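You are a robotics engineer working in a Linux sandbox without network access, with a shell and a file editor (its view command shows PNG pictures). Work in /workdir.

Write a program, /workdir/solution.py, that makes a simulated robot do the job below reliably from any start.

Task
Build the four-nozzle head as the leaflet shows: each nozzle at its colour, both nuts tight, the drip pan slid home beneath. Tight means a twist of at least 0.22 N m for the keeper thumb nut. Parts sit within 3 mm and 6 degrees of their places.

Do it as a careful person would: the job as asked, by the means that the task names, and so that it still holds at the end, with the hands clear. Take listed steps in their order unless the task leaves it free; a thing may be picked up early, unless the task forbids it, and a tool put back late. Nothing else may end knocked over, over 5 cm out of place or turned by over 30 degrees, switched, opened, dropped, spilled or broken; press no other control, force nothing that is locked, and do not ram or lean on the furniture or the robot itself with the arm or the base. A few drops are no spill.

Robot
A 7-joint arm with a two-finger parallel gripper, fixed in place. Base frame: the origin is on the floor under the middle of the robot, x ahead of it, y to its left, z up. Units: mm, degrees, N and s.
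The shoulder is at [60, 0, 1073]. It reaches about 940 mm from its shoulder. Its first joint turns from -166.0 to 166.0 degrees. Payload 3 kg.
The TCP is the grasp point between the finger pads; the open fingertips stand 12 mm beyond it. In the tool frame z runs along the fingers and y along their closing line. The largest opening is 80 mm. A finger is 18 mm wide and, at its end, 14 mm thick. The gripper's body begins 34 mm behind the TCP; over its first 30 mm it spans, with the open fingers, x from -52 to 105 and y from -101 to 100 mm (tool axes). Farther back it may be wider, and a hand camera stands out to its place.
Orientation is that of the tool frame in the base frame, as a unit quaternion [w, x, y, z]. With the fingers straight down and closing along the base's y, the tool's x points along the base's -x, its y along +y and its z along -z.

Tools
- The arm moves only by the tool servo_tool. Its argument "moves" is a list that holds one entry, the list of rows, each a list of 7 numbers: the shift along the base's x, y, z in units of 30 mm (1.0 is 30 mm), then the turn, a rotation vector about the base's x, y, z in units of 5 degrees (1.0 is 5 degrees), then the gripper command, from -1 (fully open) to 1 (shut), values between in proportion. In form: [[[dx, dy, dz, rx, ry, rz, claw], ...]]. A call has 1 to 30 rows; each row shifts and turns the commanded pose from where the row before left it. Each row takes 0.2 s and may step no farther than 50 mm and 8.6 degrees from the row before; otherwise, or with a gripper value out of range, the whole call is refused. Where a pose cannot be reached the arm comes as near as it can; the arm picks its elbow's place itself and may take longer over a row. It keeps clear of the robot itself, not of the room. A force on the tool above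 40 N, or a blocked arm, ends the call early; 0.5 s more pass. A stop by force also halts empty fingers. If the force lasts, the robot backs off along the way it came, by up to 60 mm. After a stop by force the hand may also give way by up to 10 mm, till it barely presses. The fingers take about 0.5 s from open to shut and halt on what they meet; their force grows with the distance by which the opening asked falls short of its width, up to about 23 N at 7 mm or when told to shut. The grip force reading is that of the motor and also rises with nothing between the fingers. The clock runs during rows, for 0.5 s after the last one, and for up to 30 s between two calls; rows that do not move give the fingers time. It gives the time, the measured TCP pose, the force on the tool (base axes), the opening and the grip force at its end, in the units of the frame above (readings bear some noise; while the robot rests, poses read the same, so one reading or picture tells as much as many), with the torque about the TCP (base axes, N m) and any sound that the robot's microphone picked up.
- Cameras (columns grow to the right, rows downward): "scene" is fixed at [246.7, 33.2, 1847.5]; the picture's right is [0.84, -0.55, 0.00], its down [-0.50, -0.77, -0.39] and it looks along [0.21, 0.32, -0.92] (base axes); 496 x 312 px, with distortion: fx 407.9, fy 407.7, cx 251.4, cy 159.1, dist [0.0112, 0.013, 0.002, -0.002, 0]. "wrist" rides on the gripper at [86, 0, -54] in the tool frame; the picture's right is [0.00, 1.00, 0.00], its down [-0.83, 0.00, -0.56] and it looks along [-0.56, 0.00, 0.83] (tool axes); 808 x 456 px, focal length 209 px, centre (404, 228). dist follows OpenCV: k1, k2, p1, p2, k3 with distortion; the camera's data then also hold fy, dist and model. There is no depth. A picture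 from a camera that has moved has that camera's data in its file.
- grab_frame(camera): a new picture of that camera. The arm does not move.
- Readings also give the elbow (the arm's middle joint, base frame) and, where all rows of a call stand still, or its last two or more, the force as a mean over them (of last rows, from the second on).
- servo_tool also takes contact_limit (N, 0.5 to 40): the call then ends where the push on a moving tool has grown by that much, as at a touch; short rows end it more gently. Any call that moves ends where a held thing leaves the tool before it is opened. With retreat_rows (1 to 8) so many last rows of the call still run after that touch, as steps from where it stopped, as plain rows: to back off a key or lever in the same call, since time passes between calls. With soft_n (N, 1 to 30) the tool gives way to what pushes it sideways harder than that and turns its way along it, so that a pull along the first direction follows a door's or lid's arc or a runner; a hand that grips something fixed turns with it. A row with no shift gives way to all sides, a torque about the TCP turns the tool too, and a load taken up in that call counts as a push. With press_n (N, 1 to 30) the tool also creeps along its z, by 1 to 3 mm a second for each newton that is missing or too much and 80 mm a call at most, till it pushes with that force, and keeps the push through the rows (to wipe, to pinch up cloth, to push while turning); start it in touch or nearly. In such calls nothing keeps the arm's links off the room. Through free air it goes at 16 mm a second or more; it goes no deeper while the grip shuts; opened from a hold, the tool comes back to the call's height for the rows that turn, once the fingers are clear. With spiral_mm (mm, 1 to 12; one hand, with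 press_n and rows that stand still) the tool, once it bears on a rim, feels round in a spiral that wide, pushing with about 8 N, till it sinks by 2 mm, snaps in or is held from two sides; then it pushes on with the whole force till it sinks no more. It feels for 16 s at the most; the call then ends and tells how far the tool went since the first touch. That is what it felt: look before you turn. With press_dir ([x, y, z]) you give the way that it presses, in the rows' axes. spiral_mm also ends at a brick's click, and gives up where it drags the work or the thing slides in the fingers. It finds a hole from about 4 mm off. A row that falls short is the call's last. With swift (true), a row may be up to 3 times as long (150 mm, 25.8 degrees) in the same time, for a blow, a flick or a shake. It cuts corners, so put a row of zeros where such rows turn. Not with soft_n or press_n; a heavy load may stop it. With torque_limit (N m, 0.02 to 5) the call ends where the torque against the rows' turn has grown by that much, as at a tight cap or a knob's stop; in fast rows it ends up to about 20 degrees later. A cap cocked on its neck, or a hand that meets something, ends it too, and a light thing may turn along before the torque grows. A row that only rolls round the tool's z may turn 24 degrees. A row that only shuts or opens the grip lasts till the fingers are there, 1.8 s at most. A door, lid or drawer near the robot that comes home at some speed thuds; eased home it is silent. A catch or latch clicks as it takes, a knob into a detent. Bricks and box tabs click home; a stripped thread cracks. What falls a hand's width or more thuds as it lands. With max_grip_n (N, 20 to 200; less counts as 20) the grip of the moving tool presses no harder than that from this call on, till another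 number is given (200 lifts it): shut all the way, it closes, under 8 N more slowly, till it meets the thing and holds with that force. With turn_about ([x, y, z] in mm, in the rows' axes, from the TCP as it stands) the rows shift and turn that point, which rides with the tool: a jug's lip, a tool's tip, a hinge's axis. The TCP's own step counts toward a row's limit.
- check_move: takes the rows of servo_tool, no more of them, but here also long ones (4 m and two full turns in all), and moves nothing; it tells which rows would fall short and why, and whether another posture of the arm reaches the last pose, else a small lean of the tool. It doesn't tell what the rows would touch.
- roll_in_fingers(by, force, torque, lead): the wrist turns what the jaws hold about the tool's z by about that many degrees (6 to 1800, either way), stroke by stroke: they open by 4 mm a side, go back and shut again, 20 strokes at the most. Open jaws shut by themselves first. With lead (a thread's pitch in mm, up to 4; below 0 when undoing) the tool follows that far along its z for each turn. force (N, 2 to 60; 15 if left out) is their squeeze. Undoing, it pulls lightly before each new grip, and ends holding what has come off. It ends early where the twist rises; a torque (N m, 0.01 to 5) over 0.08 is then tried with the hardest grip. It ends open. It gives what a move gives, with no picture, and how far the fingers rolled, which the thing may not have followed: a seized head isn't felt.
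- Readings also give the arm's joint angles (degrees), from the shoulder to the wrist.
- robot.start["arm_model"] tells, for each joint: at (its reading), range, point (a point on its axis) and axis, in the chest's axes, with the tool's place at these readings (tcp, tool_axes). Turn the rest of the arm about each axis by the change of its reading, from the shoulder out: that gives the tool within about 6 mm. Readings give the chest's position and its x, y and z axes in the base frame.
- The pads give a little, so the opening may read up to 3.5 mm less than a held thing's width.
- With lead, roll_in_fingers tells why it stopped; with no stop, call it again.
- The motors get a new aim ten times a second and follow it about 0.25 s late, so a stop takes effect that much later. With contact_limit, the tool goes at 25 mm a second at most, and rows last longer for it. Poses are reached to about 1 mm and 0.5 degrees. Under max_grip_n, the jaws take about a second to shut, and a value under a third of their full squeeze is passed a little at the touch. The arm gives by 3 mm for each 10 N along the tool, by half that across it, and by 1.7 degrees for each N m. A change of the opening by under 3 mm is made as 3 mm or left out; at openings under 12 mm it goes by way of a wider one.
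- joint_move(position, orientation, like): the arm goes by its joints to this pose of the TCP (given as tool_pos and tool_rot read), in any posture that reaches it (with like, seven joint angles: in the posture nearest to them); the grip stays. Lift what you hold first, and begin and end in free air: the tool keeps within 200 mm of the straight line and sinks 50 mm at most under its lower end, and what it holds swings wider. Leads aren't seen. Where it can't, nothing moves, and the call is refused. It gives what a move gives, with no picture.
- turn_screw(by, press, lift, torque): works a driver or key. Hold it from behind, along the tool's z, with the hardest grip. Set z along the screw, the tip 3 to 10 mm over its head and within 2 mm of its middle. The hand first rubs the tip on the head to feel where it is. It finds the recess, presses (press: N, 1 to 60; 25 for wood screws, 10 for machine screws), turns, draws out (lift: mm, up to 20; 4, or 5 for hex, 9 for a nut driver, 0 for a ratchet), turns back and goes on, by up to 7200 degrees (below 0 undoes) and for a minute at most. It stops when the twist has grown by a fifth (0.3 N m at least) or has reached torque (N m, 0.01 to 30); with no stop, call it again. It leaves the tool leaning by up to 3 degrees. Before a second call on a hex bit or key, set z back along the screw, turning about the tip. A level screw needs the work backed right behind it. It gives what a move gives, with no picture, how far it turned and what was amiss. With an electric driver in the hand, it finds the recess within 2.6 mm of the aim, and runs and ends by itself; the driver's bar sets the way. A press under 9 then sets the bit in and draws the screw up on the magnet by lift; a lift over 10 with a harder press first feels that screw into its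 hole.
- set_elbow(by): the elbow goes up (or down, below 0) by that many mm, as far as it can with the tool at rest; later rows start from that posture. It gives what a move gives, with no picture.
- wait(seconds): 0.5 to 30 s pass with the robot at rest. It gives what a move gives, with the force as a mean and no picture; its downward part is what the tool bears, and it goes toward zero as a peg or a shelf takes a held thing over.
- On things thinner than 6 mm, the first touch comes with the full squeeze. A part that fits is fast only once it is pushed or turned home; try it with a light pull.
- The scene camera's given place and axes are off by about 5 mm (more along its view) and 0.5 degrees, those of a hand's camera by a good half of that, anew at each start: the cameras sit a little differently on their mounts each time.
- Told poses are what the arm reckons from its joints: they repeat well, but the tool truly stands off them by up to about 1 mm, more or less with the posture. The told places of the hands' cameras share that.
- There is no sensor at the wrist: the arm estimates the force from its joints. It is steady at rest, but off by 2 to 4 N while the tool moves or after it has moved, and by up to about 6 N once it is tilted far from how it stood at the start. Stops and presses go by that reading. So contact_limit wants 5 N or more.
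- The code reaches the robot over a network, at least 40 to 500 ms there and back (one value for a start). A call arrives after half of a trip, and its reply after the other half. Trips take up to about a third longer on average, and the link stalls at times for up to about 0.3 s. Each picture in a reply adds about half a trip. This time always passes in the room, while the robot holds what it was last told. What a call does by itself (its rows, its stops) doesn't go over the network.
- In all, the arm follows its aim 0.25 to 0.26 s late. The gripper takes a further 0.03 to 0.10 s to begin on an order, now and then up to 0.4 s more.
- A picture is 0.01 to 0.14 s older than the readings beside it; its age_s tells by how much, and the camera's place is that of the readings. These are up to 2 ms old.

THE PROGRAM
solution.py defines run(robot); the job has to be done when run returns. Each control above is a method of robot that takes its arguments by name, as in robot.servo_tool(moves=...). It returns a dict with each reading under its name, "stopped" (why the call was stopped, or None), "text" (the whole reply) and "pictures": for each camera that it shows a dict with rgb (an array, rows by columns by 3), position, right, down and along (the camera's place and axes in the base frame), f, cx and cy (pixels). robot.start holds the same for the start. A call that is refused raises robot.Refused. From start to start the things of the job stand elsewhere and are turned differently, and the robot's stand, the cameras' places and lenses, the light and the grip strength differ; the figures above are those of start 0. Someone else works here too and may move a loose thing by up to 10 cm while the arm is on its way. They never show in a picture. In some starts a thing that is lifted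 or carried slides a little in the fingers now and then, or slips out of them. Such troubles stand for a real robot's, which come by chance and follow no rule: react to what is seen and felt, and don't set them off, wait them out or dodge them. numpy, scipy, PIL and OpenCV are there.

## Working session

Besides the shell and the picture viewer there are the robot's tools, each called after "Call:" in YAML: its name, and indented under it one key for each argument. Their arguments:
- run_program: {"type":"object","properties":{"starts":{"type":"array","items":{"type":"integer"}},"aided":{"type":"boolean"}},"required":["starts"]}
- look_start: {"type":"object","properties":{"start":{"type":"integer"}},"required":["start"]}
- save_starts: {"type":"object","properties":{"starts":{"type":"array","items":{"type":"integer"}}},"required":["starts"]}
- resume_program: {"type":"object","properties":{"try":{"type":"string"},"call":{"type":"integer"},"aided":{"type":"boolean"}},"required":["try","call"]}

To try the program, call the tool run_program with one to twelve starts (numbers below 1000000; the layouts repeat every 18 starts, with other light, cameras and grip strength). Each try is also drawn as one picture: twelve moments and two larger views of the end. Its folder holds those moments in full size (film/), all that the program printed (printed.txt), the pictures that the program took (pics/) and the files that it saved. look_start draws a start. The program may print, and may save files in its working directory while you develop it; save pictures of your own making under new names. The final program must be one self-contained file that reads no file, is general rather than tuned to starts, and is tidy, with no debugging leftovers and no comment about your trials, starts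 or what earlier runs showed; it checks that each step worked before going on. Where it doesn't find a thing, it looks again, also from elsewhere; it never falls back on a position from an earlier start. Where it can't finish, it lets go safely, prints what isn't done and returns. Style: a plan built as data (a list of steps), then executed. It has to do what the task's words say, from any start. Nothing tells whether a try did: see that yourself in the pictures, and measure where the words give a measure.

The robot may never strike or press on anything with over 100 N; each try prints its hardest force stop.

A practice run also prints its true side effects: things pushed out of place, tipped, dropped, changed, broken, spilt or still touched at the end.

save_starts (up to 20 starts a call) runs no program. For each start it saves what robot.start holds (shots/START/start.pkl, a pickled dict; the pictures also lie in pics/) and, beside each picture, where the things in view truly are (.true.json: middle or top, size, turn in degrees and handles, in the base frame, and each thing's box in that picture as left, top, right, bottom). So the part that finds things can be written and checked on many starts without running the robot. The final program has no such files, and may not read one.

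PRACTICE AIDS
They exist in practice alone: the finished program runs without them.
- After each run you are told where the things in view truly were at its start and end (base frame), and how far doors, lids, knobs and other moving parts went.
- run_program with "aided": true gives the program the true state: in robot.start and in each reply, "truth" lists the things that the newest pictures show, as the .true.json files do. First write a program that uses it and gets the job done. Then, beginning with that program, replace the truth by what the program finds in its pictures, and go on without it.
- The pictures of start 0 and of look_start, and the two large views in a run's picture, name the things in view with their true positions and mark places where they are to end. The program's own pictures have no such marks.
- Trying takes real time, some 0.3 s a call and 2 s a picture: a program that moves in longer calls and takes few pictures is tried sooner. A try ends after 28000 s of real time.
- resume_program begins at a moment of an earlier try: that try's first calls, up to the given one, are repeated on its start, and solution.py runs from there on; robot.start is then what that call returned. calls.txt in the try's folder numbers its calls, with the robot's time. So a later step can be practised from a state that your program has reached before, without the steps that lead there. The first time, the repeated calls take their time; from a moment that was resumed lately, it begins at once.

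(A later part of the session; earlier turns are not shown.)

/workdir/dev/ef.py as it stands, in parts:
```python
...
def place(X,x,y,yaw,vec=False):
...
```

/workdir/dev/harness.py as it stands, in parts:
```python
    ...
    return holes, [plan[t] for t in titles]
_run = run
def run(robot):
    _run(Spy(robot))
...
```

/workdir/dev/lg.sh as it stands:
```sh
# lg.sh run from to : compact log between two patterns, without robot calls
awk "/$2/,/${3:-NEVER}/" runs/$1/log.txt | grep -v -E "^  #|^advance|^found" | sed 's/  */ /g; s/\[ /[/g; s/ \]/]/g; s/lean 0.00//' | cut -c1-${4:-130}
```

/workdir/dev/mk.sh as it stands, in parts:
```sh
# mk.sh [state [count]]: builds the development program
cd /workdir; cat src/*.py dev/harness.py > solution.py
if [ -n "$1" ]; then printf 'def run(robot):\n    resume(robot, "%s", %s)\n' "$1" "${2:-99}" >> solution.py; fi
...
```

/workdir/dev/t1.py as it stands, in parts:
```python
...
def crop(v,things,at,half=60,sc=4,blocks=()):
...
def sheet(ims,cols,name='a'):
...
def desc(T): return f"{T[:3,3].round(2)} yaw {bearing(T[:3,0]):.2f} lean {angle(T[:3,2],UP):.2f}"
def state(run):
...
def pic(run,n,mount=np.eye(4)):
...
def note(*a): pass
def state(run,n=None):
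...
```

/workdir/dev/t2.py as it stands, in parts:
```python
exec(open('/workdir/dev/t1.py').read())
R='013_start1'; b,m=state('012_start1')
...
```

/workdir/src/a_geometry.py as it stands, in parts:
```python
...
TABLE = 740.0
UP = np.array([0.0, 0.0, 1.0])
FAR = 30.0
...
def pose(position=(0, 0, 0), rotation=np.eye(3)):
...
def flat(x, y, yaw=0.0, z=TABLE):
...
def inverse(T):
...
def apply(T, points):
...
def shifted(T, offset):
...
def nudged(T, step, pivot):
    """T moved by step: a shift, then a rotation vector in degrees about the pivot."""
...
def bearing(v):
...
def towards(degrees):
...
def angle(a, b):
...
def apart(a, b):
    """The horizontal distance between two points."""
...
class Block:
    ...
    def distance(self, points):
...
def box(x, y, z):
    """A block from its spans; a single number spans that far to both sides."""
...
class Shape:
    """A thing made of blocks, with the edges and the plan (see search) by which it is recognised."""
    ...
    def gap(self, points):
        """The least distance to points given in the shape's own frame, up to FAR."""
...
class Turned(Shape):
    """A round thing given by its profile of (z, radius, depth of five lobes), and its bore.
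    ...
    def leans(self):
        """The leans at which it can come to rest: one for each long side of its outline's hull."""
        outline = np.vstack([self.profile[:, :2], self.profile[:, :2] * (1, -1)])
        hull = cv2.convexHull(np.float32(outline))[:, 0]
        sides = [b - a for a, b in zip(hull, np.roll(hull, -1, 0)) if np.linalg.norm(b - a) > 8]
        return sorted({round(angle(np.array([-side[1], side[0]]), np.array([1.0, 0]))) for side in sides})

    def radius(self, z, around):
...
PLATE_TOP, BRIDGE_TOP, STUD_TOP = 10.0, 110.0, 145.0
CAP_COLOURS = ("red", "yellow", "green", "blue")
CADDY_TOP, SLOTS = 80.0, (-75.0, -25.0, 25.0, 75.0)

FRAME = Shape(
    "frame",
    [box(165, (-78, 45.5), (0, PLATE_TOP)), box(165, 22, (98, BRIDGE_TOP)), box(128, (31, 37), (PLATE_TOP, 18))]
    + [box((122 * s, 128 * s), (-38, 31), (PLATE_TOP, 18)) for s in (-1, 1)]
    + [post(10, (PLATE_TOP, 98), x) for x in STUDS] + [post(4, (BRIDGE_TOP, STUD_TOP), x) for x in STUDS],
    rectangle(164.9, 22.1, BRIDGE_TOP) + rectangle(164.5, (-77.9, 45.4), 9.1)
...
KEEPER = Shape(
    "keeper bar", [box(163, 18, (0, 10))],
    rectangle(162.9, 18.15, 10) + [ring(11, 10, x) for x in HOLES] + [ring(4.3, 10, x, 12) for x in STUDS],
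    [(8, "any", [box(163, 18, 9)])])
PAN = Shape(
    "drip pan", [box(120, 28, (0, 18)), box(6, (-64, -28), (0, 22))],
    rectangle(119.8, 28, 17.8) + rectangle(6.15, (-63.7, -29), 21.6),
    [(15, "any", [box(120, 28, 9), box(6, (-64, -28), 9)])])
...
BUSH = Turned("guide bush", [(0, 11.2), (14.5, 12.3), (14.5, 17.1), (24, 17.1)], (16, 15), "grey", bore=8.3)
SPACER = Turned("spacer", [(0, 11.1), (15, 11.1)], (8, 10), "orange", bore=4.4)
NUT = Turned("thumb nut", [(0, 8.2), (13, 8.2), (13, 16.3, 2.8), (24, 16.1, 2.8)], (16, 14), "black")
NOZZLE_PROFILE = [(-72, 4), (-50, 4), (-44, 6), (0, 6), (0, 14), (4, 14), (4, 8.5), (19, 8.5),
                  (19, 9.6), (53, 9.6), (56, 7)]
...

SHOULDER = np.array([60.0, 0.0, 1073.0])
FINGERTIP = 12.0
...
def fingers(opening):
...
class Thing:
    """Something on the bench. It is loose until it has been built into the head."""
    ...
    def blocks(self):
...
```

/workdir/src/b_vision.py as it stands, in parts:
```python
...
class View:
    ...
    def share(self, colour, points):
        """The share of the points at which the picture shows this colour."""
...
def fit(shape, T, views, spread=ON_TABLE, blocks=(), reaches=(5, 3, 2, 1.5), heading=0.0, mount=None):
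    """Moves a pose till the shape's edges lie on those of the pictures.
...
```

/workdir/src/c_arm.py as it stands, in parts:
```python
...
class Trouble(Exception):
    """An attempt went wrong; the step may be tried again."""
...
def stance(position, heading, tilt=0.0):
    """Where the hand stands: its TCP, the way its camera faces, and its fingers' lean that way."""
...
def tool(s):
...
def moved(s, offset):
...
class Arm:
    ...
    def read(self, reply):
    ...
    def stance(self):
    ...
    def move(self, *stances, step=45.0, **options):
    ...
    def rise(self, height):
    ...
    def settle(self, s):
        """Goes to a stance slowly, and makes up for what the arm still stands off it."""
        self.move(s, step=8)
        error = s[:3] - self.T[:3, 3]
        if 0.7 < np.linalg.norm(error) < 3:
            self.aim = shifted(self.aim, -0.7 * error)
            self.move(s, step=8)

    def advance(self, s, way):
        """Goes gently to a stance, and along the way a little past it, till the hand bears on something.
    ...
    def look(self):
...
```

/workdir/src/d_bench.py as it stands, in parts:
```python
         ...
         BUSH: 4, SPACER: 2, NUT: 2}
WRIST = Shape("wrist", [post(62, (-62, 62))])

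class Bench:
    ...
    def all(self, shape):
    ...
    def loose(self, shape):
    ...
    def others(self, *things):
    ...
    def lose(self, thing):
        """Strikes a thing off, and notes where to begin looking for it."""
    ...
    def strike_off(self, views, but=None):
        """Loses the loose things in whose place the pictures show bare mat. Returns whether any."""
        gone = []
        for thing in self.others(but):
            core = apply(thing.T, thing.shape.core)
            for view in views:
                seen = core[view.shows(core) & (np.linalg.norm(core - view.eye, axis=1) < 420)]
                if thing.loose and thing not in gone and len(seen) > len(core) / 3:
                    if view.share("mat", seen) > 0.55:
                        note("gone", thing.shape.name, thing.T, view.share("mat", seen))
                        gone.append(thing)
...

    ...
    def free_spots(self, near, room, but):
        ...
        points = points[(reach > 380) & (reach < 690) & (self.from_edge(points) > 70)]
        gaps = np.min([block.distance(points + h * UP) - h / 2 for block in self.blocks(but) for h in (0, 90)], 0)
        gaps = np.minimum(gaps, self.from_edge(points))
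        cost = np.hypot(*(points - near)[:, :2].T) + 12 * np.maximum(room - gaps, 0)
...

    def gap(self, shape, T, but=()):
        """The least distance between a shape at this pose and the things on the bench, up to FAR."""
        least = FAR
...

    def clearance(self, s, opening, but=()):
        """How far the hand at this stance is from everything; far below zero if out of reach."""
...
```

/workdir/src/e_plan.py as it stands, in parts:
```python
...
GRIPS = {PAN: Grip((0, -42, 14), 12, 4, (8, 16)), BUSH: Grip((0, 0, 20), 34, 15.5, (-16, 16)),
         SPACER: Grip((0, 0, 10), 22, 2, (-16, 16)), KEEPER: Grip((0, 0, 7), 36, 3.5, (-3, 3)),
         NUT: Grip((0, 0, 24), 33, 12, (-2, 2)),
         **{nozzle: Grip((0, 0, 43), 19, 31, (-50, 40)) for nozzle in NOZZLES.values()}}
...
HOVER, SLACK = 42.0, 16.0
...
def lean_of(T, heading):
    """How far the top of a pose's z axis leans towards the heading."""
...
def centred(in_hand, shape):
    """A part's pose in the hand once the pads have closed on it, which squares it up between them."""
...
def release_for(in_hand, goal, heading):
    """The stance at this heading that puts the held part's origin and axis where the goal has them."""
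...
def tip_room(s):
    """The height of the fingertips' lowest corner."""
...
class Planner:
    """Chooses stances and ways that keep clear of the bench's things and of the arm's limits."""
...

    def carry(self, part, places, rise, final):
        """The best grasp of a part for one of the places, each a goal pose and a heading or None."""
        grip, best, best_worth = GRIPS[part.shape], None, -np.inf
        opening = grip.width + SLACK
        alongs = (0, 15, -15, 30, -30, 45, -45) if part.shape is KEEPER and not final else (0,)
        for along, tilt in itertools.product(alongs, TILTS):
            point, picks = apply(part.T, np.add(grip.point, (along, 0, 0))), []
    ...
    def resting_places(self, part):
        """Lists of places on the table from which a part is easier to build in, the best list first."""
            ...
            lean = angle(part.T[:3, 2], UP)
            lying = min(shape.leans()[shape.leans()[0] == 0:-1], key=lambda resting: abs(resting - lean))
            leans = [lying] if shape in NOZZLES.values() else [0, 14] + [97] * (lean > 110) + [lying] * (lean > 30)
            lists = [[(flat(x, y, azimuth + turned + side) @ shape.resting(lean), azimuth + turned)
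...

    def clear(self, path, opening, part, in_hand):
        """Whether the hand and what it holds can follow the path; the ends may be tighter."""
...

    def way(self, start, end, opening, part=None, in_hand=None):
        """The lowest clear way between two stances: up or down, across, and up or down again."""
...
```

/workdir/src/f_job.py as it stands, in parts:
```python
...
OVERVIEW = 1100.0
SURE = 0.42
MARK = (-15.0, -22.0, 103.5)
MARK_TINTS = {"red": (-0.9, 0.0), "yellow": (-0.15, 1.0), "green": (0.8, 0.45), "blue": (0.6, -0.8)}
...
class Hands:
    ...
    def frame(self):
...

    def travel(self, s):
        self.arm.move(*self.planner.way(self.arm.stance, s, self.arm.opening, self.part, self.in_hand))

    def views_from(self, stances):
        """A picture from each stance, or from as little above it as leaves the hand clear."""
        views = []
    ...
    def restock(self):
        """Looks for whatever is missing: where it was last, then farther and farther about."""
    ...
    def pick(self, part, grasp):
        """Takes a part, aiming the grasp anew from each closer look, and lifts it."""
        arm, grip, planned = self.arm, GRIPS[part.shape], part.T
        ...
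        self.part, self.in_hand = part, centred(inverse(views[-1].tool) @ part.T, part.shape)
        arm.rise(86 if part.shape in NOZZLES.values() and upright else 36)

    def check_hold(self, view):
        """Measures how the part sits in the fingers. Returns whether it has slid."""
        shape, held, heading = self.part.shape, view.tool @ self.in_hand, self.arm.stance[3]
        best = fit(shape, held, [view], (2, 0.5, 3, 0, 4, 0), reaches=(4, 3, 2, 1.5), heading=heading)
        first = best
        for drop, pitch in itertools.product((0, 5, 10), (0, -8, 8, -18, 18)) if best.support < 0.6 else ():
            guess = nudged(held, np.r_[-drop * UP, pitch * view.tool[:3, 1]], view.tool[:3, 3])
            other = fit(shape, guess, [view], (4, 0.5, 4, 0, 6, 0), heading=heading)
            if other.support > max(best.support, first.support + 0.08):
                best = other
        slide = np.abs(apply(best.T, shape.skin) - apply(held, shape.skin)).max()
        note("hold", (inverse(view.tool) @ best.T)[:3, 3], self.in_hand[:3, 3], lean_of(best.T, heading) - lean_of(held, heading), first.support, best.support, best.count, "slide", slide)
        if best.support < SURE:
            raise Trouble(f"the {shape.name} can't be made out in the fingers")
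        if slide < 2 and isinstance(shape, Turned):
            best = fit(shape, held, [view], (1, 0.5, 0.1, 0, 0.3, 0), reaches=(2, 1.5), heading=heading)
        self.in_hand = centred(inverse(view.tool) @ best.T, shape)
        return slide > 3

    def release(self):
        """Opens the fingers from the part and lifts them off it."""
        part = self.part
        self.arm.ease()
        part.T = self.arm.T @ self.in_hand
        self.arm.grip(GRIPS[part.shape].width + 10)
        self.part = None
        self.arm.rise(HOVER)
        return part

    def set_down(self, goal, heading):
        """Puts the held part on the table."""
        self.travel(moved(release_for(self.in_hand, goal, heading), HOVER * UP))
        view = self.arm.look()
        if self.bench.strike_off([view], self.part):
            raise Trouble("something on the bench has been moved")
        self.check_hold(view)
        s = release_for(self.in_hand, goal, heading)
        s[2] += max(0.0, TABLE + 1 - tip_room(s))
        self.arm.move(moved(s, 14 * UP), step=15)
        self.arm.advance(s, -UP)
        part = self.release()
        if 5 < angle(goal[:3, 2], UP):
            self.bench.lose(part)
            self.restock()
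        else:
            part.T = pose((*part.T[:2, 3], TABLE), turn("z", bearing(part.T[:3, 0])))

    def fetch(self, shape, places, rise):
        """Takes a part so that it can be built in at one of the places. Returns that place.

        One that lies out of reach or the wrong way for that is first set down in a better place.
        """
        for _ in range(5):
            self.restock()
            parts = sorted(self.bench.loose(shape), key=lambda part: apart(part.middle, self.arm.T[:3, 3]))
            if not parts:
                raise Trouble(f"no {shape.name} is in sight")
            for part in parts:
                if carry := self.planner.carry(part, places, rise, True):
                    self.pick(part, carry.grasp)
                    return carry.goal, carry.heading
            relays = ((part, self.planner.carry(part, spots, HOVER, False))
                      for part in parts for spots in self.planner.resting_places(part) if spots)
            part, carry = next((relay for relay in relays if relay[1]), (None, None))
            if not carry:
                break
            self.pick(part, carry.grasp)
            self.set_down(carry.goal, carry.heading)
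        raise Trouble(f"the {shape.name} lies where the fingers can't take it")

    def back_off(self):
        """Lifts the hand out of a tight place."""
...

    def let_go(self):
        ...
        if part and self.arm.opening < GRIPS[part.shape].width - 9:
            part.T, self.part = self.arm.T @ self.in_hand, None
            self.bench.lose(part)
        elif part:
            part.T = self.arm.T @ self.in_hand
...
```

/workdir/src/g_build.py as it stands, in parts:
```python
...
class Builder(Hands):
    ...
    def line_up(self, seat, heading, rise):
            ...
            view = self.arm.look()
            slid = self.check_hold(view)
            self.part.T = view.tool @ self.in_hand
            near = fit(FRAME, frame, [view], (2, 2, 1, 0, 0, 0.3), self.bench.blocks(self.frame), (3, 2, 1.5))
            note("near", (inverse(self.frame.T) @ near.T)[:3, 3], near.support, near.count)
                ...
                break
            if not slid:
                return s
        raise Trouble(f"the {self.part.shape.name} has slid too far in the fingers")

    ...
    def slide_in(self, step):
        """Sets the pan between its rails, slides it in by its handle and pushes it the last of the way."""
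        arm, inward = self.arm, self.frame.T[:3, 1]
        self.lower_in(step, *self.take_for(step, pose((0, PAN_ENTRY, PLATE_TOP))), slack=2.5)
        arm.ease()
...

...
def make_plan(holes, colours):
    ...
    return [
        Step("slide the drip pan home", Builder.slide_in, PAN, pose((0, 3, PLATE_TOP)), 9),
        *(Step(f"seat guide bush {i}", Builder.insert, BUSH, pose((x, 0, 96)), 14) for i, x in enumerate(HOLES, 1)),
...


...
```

```bash
cd /workdir; awk '/STEP put spacer 1/,/TROUBLE/' runs/020_start0/log.txt | tail -5 | cut -c1-130; awk '/STEP lay the keeper/,/STEP screw/' runs/020_start3/log.txt | grep -E "#" | sed -n 4,9p | cut -c1-90;  sh dev/lg.sh 020_start2 'STEP put the blue' 'STEP put the red'; sh dev/lg.sh 020_start6 'STEP put spacer 2' 'STEP lay' | head -16; grep -h -B1 "left the tool" runs/020*/log.txt | cut -c1-80; sh dev/lg.sh 020_start7 'STEP put spacer 2' 'STEP lay' | head -20
cat > tmp/q.py <<'E'
exec(open('dev/t1.py').read())
import re
L=open('runs/020_start0/log.txt').read(); L=L[L.index('STEP put spacer 1'):]; ns=re.findall(r'#(\d+) picture wrist\nhold',L)
ims=[]
for n in ns[:3]:
    v=pic('020_start0',int(n)); ims.append(crop(v,[],v.tool[:3,3],60,3)); print([t for t in v.truth if 'spacer' in t['name']][0])
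sheet(ims,3)
E
python tmp/q.py
```

```text
  #337 2r  t 483.60 [363.2, 570.3, 909.2] F [0.0, 0.7, -0.2] o 20.90 23.20 j [-17 105  12  48 -50]
  #338 3r  t 484.80 [364.4, 567.0, 909.0] F [-1.1, 1.3, 0.5] o 20.90 23.20 j [-17 106  12  48 -51]
  #339 picture wrist
hold [-1.94 -0.06 23.57] [-1.67  0.   14.37] -6.56 0.17 0.33 49 slide 10.57
TROUBLE the spacer can't be made out in the fingers
  #229 1r  t 414.50 [162.5, 399.1, 755.1] F [-0.9, -0.9, 0.1] o 51.90 0.00 j [  6 150 -18 
  #230 1r  t 415.80 [162.6, 398.8, 756.4] F [-0.2, -1.1, -0.2] o 51.90 0.00 j [  6 150 -18
  #231 picture wrist
  #232 1r  t 418.60 [162.5, 398.3, 756.2] F [0.0, -1.6, -0.4] o 35.40 39.00 j [  6 150 -18
  #233 2r  t 420.10 [162.9, 398.4, 791.7] F [-0.8, -1.2, -3.2] o 35.40 39.40 j [ 11 152 -1
  #234 11r  t 423.80 [395.8, 397.1, 944.3] F [0.5, 0.2, -2.9] o 35.40 39.20 j [  2 132  -1
STEP put the blue nozzle in at its mark
 checkpoint 151 cpu 24.54
carry blue nozzle True 24.80 [99.62 604.53 863.04 86.25 0.] 44.98
refit blue nozzle [98.74 603.05 819.92] yaw 131.46  0.55 100 by [-0.88 -1.48 -0.12]
refit blue nozzle [98.9 604.07 819.09] yaw 131.46  0.65 223 by [0.16 1.02 -0.83]
gripped 18.60 [-0.95 0.36 43.03] [0.02 -0.6 0.58]
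TROUBLE the part slipped out of the fingers
carry blue nozzle True 24.80 [99.62 604.53 863.04 86.25 0.] 44.98
refit blue nozzle [98.97 602.86 819.93] yaw 131.46  0.51 98 by [-0.65 -1.67 -0.11]
refit blue nozzle [98.69 604.06 819.3] yaw 131.46  0.62 221 by [-0.28 1.19 -0.63]
gripped 18.60 [-0.49 0.24 44.09] [-0.17 -0.65 -0.39]
hold [-1.03 0.17 45.] [-0.49 0. 44.09] 2.08 0.58 0.58 151 slide 1.94
near [-0.04 -0.12 -0.14] 0.93 182
short -0.25 [-0.74 0.04 -0.25]
seated blue nozzle [-0.86 0.12 -0.54] 0.66 114
STEP put the red nozzle in at its mark
STEP put spacer 2 on its stud
 checkpoint 238 cpu 29.94
carry spacer True 22.95 [510.41 217.85 754.14 25.81 0.] -14.98
refit spacer [510.95 218.57 740.08] yaw 1.44  0.96 68 by [0.53 0.72 -0.06]
refit spacer [510.93 218.29 740.45] yaw 1.44  0.96 136 by [-0.01 -0.28 0.38]
gripped 20.70 [-0.76 0.04 13.72] [0.44 0.82 -0.37]
TROUBLE the part slipped out of the fingers
seated spacer [0.06 0.25 0.7] 0.11 128
fallen spacer 1.00 [492.56 229.09 751.22] yaw 41.07 lean 90.00 0.81 192 [1.81 1.8 1.8 1.8 1.81 1.8 1.74 1.3]
carry spacer True -inf None None
carry spacer False -inf None None
carry spacer False 9.35 [502.4 237.66 756.94 221.07 28.] 21.20
refit spacer [492.32 228.48 751.07] yaw 39.59 lean 90.00 0.82 67 by [-0.25 -0.61 -0.15]
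refit spacer [492.57 228.85 751.52] yaw 39.70 lean 90.00 0.75 124 by [0.26 0.37 0.45]
gripped 20.70 [-7.62 -0.05 10.05] [0.11 0.27 -0.33]
hold [-8.33 0.12 10.65] [-7.62 0. 10.05] 1.41 0.98 0.98 42 slide 1.19
gripped 18.60 [-0.95  0.36 43.03] [ 0.02 -0.6   0.58]
  #159 5r  t 213.30 [99.1, 603.4, 949.2] F [-2.4, -1.2, 1.3] o 0.00 18.40 j [ -2
--
  #246 2r  t 352.10 [510.4, 218.5, 789.3] F [0.9, 1.0, -0.6] o 21.30 0.10 j [  7
  #247 10r  t 354.70 [568.2, 364.1, 910.3] F [1.2, -1.1, 1.9] o 0.00 33.60 j [  
STEP put spacer 2 on its stud
 checkpoint 219 cpu 28.63
carry spacer True -inf None None
carry spacer False -inf None None
carry spacer False 12.37 [524.66 65.23 756.93 -60.4 28.] 96.59
refit spacer [530.81 54.37 751.08] yaw 118.03 lean 90.00 1.00 68 by [-0.29 0.48 -0.12]
refit spacer [530.98 54.06 750.86] yaw 118.26 lean 90.00 0.85 135 by [0.16 -0.31 -0.22]
gripped 20.80 [-8.61 -0.13 11.82] [0.33 -0.05 -0.49]
hold [-9.07 0.22 12.38] [-8.61 0. 11.82] 0.59 0.89 0.89 44 slide 0.83
fallen spacer 1.00 [524.6 54.56 740.38] yaw 48.02  0.87 204 [1.87 1.86 1.87 1.87 1.86 1.87 1.37 1.33]
carry spacer True 22.94 [524.6 54.56 754.38 6.7 0.] -60.03
refit spacer [524.32 54.43 740.24] yaw 48.02  0.91 68 by [-0.28 -0.13 -0.14]
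refit spacer [524.82 54.57 739.53] yaw 48.02  0.93 136 by [0.5 0.15 -0.71]
gripped 21.20 [-1.05 -0.09 15.12] [0.19 0.11 -0.25]
hold [-1.75 0.2 15.6] [-1.05 0. 15.12] 0.14 0.98 0.98 41 slide 0.54
near [0.25 0.35 -0.44] 0.83 78
short 0.21 [-0.07 -0.48 0.21]
seated spacer [1.66 0.33 -0.97] 0.80 55
STEP lay the keeper bar over the nozzles
{'name': 'orange spacer', 'centre': [362.0, 573.0, 904.0], 'size': [22.0, 22.0, 15.0], 'yaw': 17.0, 'tilt': 0, 'foot_top_z': [896.0, 911.0]}
{'name': 'orange spacer', 'centre': [364.0, 569.0, 908.0], 'size': [22.0, 22.0, 15.0], 'yaw': 27.0, 'tilt': 35, 'foot_top_z': [894.0, 922.0]}
{'name': 'orange spacer', 'centre': [270.0, 472.0, 795.0], 'size': [22.0, 22.0, 15.0], 'yaw': -12.0, 'tilt': 35, 'foot_top_z': [781.0, 809.0]}
```

View /workdir/tmp/a.png

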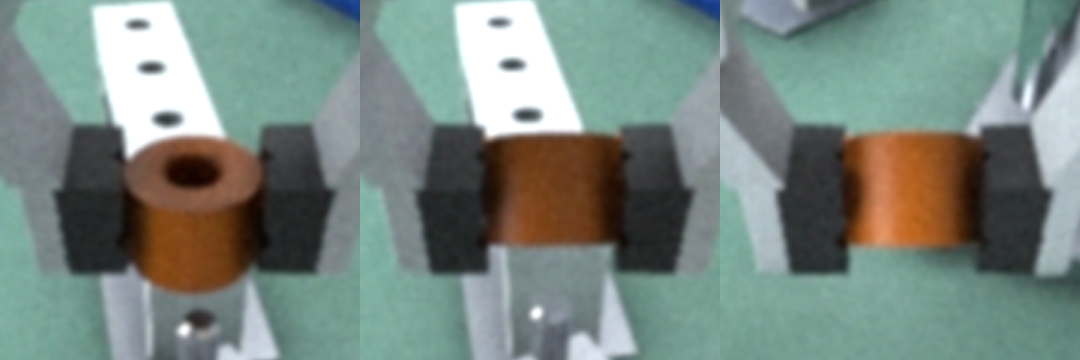

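```bash
cd /workdir; python - <<'E'
import re
p='src/a_geometry.py'; s=open(p).read()
a=s.index("NOZZLE_PROFILE = "); b=s.index("SHOULDER = ")
s=s[:a]+'''NOZZLE_PROFILE = [(-47, 6.25), (0, 6.25), (0, 14), (4.7, 14), (4.7, 8.8), (24, 8.8), (24, 9.3), (53, 9.3), (56, 6.5)]
NOZZLES = {colour: Turned(f"{colour} nozzle", [(-72.5, tip), (-64, tip), *NOZZLE_PROFILE], (38, 9), colour, seam=(24, 9.3))
           for colour, tip in (("yellow", 2.5), ("red", 3.5), ("green", 4.5), ("blue", 5.5))}
APRON = Shape("way in for the pan", [box(124, (-88, -70), (0, 60)), box(32, (-126, -70), (0, 60))])

'''+s[b:]
s=s.replace('CAP_COLOURS = ("red", "yellow", "green", "blue")\n','')
s=s.replace('''        """The leans at which it can come to rest: one for each long side of its outline's hull."""
        outline = np.vstack([self.profile[:, :2], self.profile[:, :2] * (1, -1)])
        hull = cv2.convexHull(np.float32(outline))[:, 0]
        sides = [b - a for a, b in zip(hull, np.roll(hull, -1, 0)) if np.linalg.norm(b - a) > 8]
''','''        """The leans at which it can come to rest: one for each long side of its outline's hull."""
        outline = np.vstack([self.profile[:, :2], self.profile[:, :2] * (1, -1)])
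        hull = cv2.convexHull(np.float32(outline))[:, 0]
        sides = [b - a for a, b in zip(hull, np.roll(hull, -1, 0))
                 if np.linalg.norm(b - a) > 0.15 * np.ptp(outline[:, 0])]
''')
open(p,'w').write(s)

p='src/c_arm.py'; s=open(p).read()
s=s.replace('''        if 0.7 < np.linalg.norm(error) < 3:
            self.aim = shifted(self.aim, -0.7 * error)
            self.move(s, step=8)
''','''        if 0.7 < np.linalg.norm(error) < 4:
            self.aim = shifted(self.aim, -0.7 * error)
            self.move(s, step=8)

    def reckon(self):
        """In free air: starts anew from the measured pose, should the aim have strayed from it."""
        if np.linalg.norm(self.aim[:3, 3] - self.T[:3, 3]) > 1.8:
            self.aim = self.T
''')
open(p,'w').write(s)

p='src/d_bench.py'; s=open(p).read()
s=s.replace('''                    if view.share("mat", seen) > 0.55:
''','''                    if (view.share("mat", seen) > 0.45
                            and fit(thing.shape, thing.T, [view], (3, 3, 0, 0, 0, 3), reaches=(2,)).support < SURE):
''')
s=s.replace('WRIST = Shape(','SURE = 0.42\nWRIST = Shape(')
s=s.replace('''        gaps = np.min([block.distance(points + h * UP) - h / 2 for block in self.blocks(but) for h in (0, 90)], 0)
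''','''        blocks = self.blocks(but) + Thing(APRON, self.all(FRAME)[0].T).blocks
        gaps = np.min([block.distance(points + h * UP) - h / 2 for block in blocks for h in (0, 90)], 0)
''')
s=s.replace('''        """The least distance between a shape at this pose and the things on the bench, up to FAR."""''','''        """The least distance between a shape at this pose and the things on the bench, up to FAR."""''')
open(p,'w').write(s)

p='src/e_plan.py'; s=open(p).read()
s=s.replace('''    def carry(self, part, places, rise, final):
        """The best grasp of a part for one of the places, each a goal pose and a heading or None."""''','''    def carry(self, part, places, rise, final, alongs=(0,)):
        """The best grasp of a part for one of the places, each a goal pose and a heading or None.

        final says that it is to be built in there; alongs are the places along a bar to try.
        """''')
s=s.replace('''        alongs = (0, 15, -15, 30, -30, 45, -45) if part.shape is KEEPER and not final else (0,)
''','')
s=s.replace('''            lying = min(shape.leans()[shape.leans()[0] == 0:-1], key=lambda resting: abs(resting - lean))
''','''            lying = min(set(shape.leans()) - {0, 180}, key=lambda resting: abs(resting - lean))
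''')
s=s.replace('''    def clear(self, path''','''    def drag(self, part):
        """A grasp near the end of a bar, and the place nearer the robot to draw it to over the table."""
        inward = bearing(SHOULDER - part.middle)
        shifts = [distance * towards(inward + turned) for distance in (170, 120, 70) for turned in range(-60, 61, 15)]
        for shift in sorted(shifts, key=lambda shift: apart(part.middle + shift, SHOULDER)):
            shares = np.linspace(0.2, 1, 8)
            if all(self.bench.gap(part.shape, shifted(part.T, share * shift), [part]) > 10 for share in shares):
                carry = self.carry(part, [(shifted(part.T, shift), None)], HOVER, False, (60, -60, 120, -120, 145, -145))
                if carry and all(self.bench.clearance(moved(carry.grasp, share * shift), 40, [part]) > 1 for share in shares):
                    return carry
        return None

    def clear(self, path''')
open(p,'w').write(s)

p='src/f_job.py'; s=open(p).read()
s=s.replace("SURE = 0.42\n","")
s=s.replace('''    def travel(self, s):
        self.arm.move(*self.planner.way(self.arm.stance, s, self.arm.opening, self.part, self.in_hand))
''','''    def travel(self, s):
        arm = self.arm
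        arm.move(*self.planner.way(arm.stance, s, arm.opening, self.part, self.in_hand))
        arm.reckon()
''')
s=s.replace('''"""Takes a part, aiming the grasp anew from each closer look, and lifts it."""''','''"""Takes hold of a part, aiming the grasp anew from each closer look."""''')
s=s.replace('''        arm.rise(86 if part.shape in NOZZLES.values() and upright else 36)
''','''
    def lift(self):
        """Lifts the held part out of the caddy or its seat, and over the small parts."""
        upright = (self.arm.T @ self.in_hand)[2, 2] > 0.9
        self.arm.rise(86 if self.part.shape in NOZZLES.values() and upright else 36)
''')
a=s.index("    def check_hold"); b=s.index("    def release")
s=s[:a]+'''    def check_hold(self, view):
        """Measures how the part sits in the fingers. Returns how far it has slid; None if it isn't made out."""
        shape, held, heading = self.part.shape, view.tool @ self.in_hand, self.arm.stance[3]
        best = first = fit(shape, held, [view], (2, 0.5, 3, 0, 4, 0), reaches=(4, 3, 2, 1.5), heading=heading)
        if first.support < 0.65:
            for drop, pitch in itertools.product((0, 5, -5, 10), (0, -8, 8, -18, 18, -30, 30, -45, 45)):
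                guess = nudged(held, np.r_[-drop * UP, pitch * view.tool[:3, 1]], view.tool[:3, 3])
                other = fit(shape, guess, [view], (4, 0.5, 4, 0, 6, 0), heading=heading)
                if other.count > 20 and other.support > max(best.support, first.support + 0.08):
                    best = other
        slide = np.abs(apply(best.T, shape.skin) - apply(held, shape.skin)).max()
        note("hold", (inverse(view.tool) @ best.T)[:3, 3], self.in_hand[:3, 3], lean_of(best.T, heading) - lean_of(held, heading), first.support, best.support, best.count, "slide", slide)
        if best.support < SURE:
            return None
        if slide < 2 and isinstance(shape, Turned):
            best = fit(shape, held, [view], (1, 0.5, 0.1, 0, 0.3, 0), reaches=(2, 1.5), heading=heading)
        self.in_hand = centred(inverse(view.tool) @ best.T, shape)
        self.part.T = view.tool @ self.in_hand
        return slide

'''+s[b:]
a=s.index("    def set_down"); b=s.index("    def back_off")
s=s[:a]+'''    def set_down(self, goal, heading):
        """Puts the held part on the table. Unless it was put squarely on its foot, it is then looked for."""
        self.travel(moved(release_for(self.in_hand, goal, heading), HOVER * UP))
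        view = self.arm.look()
        if self.bench.strike_off([view], self.part):
            raise Trouble("something on the bench has been moved")
        slide = self.check_hold(view)
        s = release_for(self.in_hand, goal, heading)
        if abs(s[4] - self.arm.stance[4]) > 8:
            s = moved(self.arm.stance, -HOVER * UP)
        s[2] += max(0.0, TABLE + 1 - tip_room(s))
        self.arm.move(moved(s, 20 * UP), step=15)
        self.arm.advance(s, -UP)
        part = self.release()
        if slide is None or angle(part.T[:3, 2], UP) > 5:
            self.bench.lose(part)
        else:
            part.T = flat(*part.T[:2, 3], bearing(part.T[:3, 0]))

    def shift(self, part):
        """Moves a part to a free place that is easy to reach, upright if it can. Returns whether it could."""
        alongs = (0, 20, -20) if part.shape is KEEPER else (0,)
        for places in self.planner.resting_places(part):
            if carry := self.planner.carry(part, places, HOVER, False, alongs):
                self.pick(part, carry.grasp)
                self.lift()
                self.set_down(carry.goal, carry.heading)
                return True
        if part.shape is KEEPER and (carry := self.planner.drag(part)):
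            self.pick(part, carry.grasp)
            self.arm.move(moved(self.arm.stance, (carry.goal - part.T)[:3, 3] * (1, 1, 0) + UP), step=12, contact_limit=15)
            self.release()
            return True
        return False

    def fetch(self, shape, places, rise):
        """Takes a part so that it can be built in at one of the places. Returns that place.

        One that lies out of reach or the wrong way for that is first set down in a better place.
        """
        for _ in range(5):
            self.restock()
            parts = sorted(self.bench.loose(shape), key=lambda part: apart(part.middle, self.arm.T[:3, 3]))
            if not parts:
                raise Trouble(f"no {shape.name} is in sight")
            for part in parts:
                if carry := self.planner.carry(part, places, rise, True):
                    self.pick(part, carry.grasp)
                    self.lift()
                    return carry.goal, carry.heading
            if not any(self.shift(part) for part in parts):
                self.bench.lose(parts[0])
                break
        raise Trouble(f"the {shape.name} lies where the fingers can't take it")

'''+s[b:]
s=s.replace('''            part.T, self.part = self.arm.T @ self.in_hand, None
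            self.bench.lose(part)
''','''            self.part = None
            self.bench.lose(Thing(part.shape, self.arm.T @ self.in_hand))
            self.bench.lose(part)
''')
s=s.replace('''            part.T = self.arm.T @ self.in_hand
            self.arm.rise(86 if part.shape in NOZZLES.values() else 40)
''','''            self.lift()
            part.T = self.arm.T @ self.in_hand
''')
open(p,'w').write(s)

p='src/g_build.py'; s=open(p).read()
s=s.replace('''            slid = self.check_hold(view)
            self.part.T = view.tool @ self.in_hand
''','''            slide = self.check_hold(view)
            if slide is None:
                raise Trouble(f"the {self.part.shape.name} can't be made out in the fingers")
''').replace("            if not slid:\n","            if slide < 3:\n")
s=s.replace('''        arm, inward = self.arm, self.frame.T[:3, 1]
''','''        arm, bench, inward = self.arm, self.bench, self.frame.T[:3, 1]
        self.restock()
        for thing in list(bench.things):
            if thing.shape in GRIPS and thing.shape is not PAN and bench.gap(APRON, self.frame.T, bench.others(thing)) < 3:
                if not self.shift(thing):
                    raise Trouble(f"the {thing.shape.name} lies in the pan's way")
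''')
s=s.replace("pose((0, 3, PLATE_TOP)), 9)","pose((0, 3, PLATE_TOP)), 16)")
open(p,'w').write(s)
p='dev/harness.py'; s=open(p).read()
s=s.replace("_run = run\n","""_print = print
def print(*a, **k):
    if "file" in k or not str(a[0]).startswith(("Done", "Not done")): _print(*a, **k)
_run = run
""")
open(p,'w').write(s)
E
sh dev/mk.sh; cat > tmp/q.py <<'E'
exec(open('dev/t1.py').read())
for s in (BUSH,SPACER,NUT,*NOZZLES.values()): print(s.name,s.leans())
b,m=state('020_start7',999); P=Planner(b); k=b.loose(KEEPER)[0]
t=time.time(); c=P.drag(k); print(desc(k.T),c and (c.grasp,desc(c.goal)),time.time()-t)
k.T=c.goal; F=b.all(FRAME)[0]; G=F.T@pose((0,0,125)); print(P.carry(k,[(G,None),(G@flat(0,0,180,0),None)],63,True))
for i in (0,2,3,6,7,15):
    b,m=state(f'020_start{i}'); F=b.all(FRAME)[0]
    print(i,[(t.shape.name,(inverse(F.T)@t.T)[:2,3]) for t in b.things if t.shape in GRIPS and b.gap(APRON,F.T,b.others(t))<3])
E
python tmp/q.py
```

```text
guide bush [0, 68, 90, 180]
spacer [0, 90, 180]
thumb nut [0, 58, 91, 180]
yellow nozzle [81, 96]
red nozzle [82, 96]
green nozzle [83, 96]
blue nozzle [83, 96]
[749.13 540.07 740.07] yaw -2.57 lean 0.00 (array([685.36, 542.93, 756.57,  -2.57,  22.  ]), '[580.37 560.53 740.07] yaw -2.57 lean 0.00') 0.288449764251709
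Carry(grasp=array([580.37, 560.53, 755.57,  -2.57,   0.  ]), goal=array([[  0.  ,  -1.  ,   0.  , 659.76],
       [  1.  ,   0.  ,   0.  ,  50.21],
       [  0.  ,   0.  ,   1.  , 864.31],
       [  0.  ,   0.  ,   0.  ,   1.  ]]), heading=np.float64(89.97443994167857))
0 [('guide bush', array([   2.36, -145.24]))]
2 []
3 []
6 []
7 [('spacer', array([ -11.39, -128.78]))]
15 [('guide bush', array([ -10.51, -119.28]))]
```

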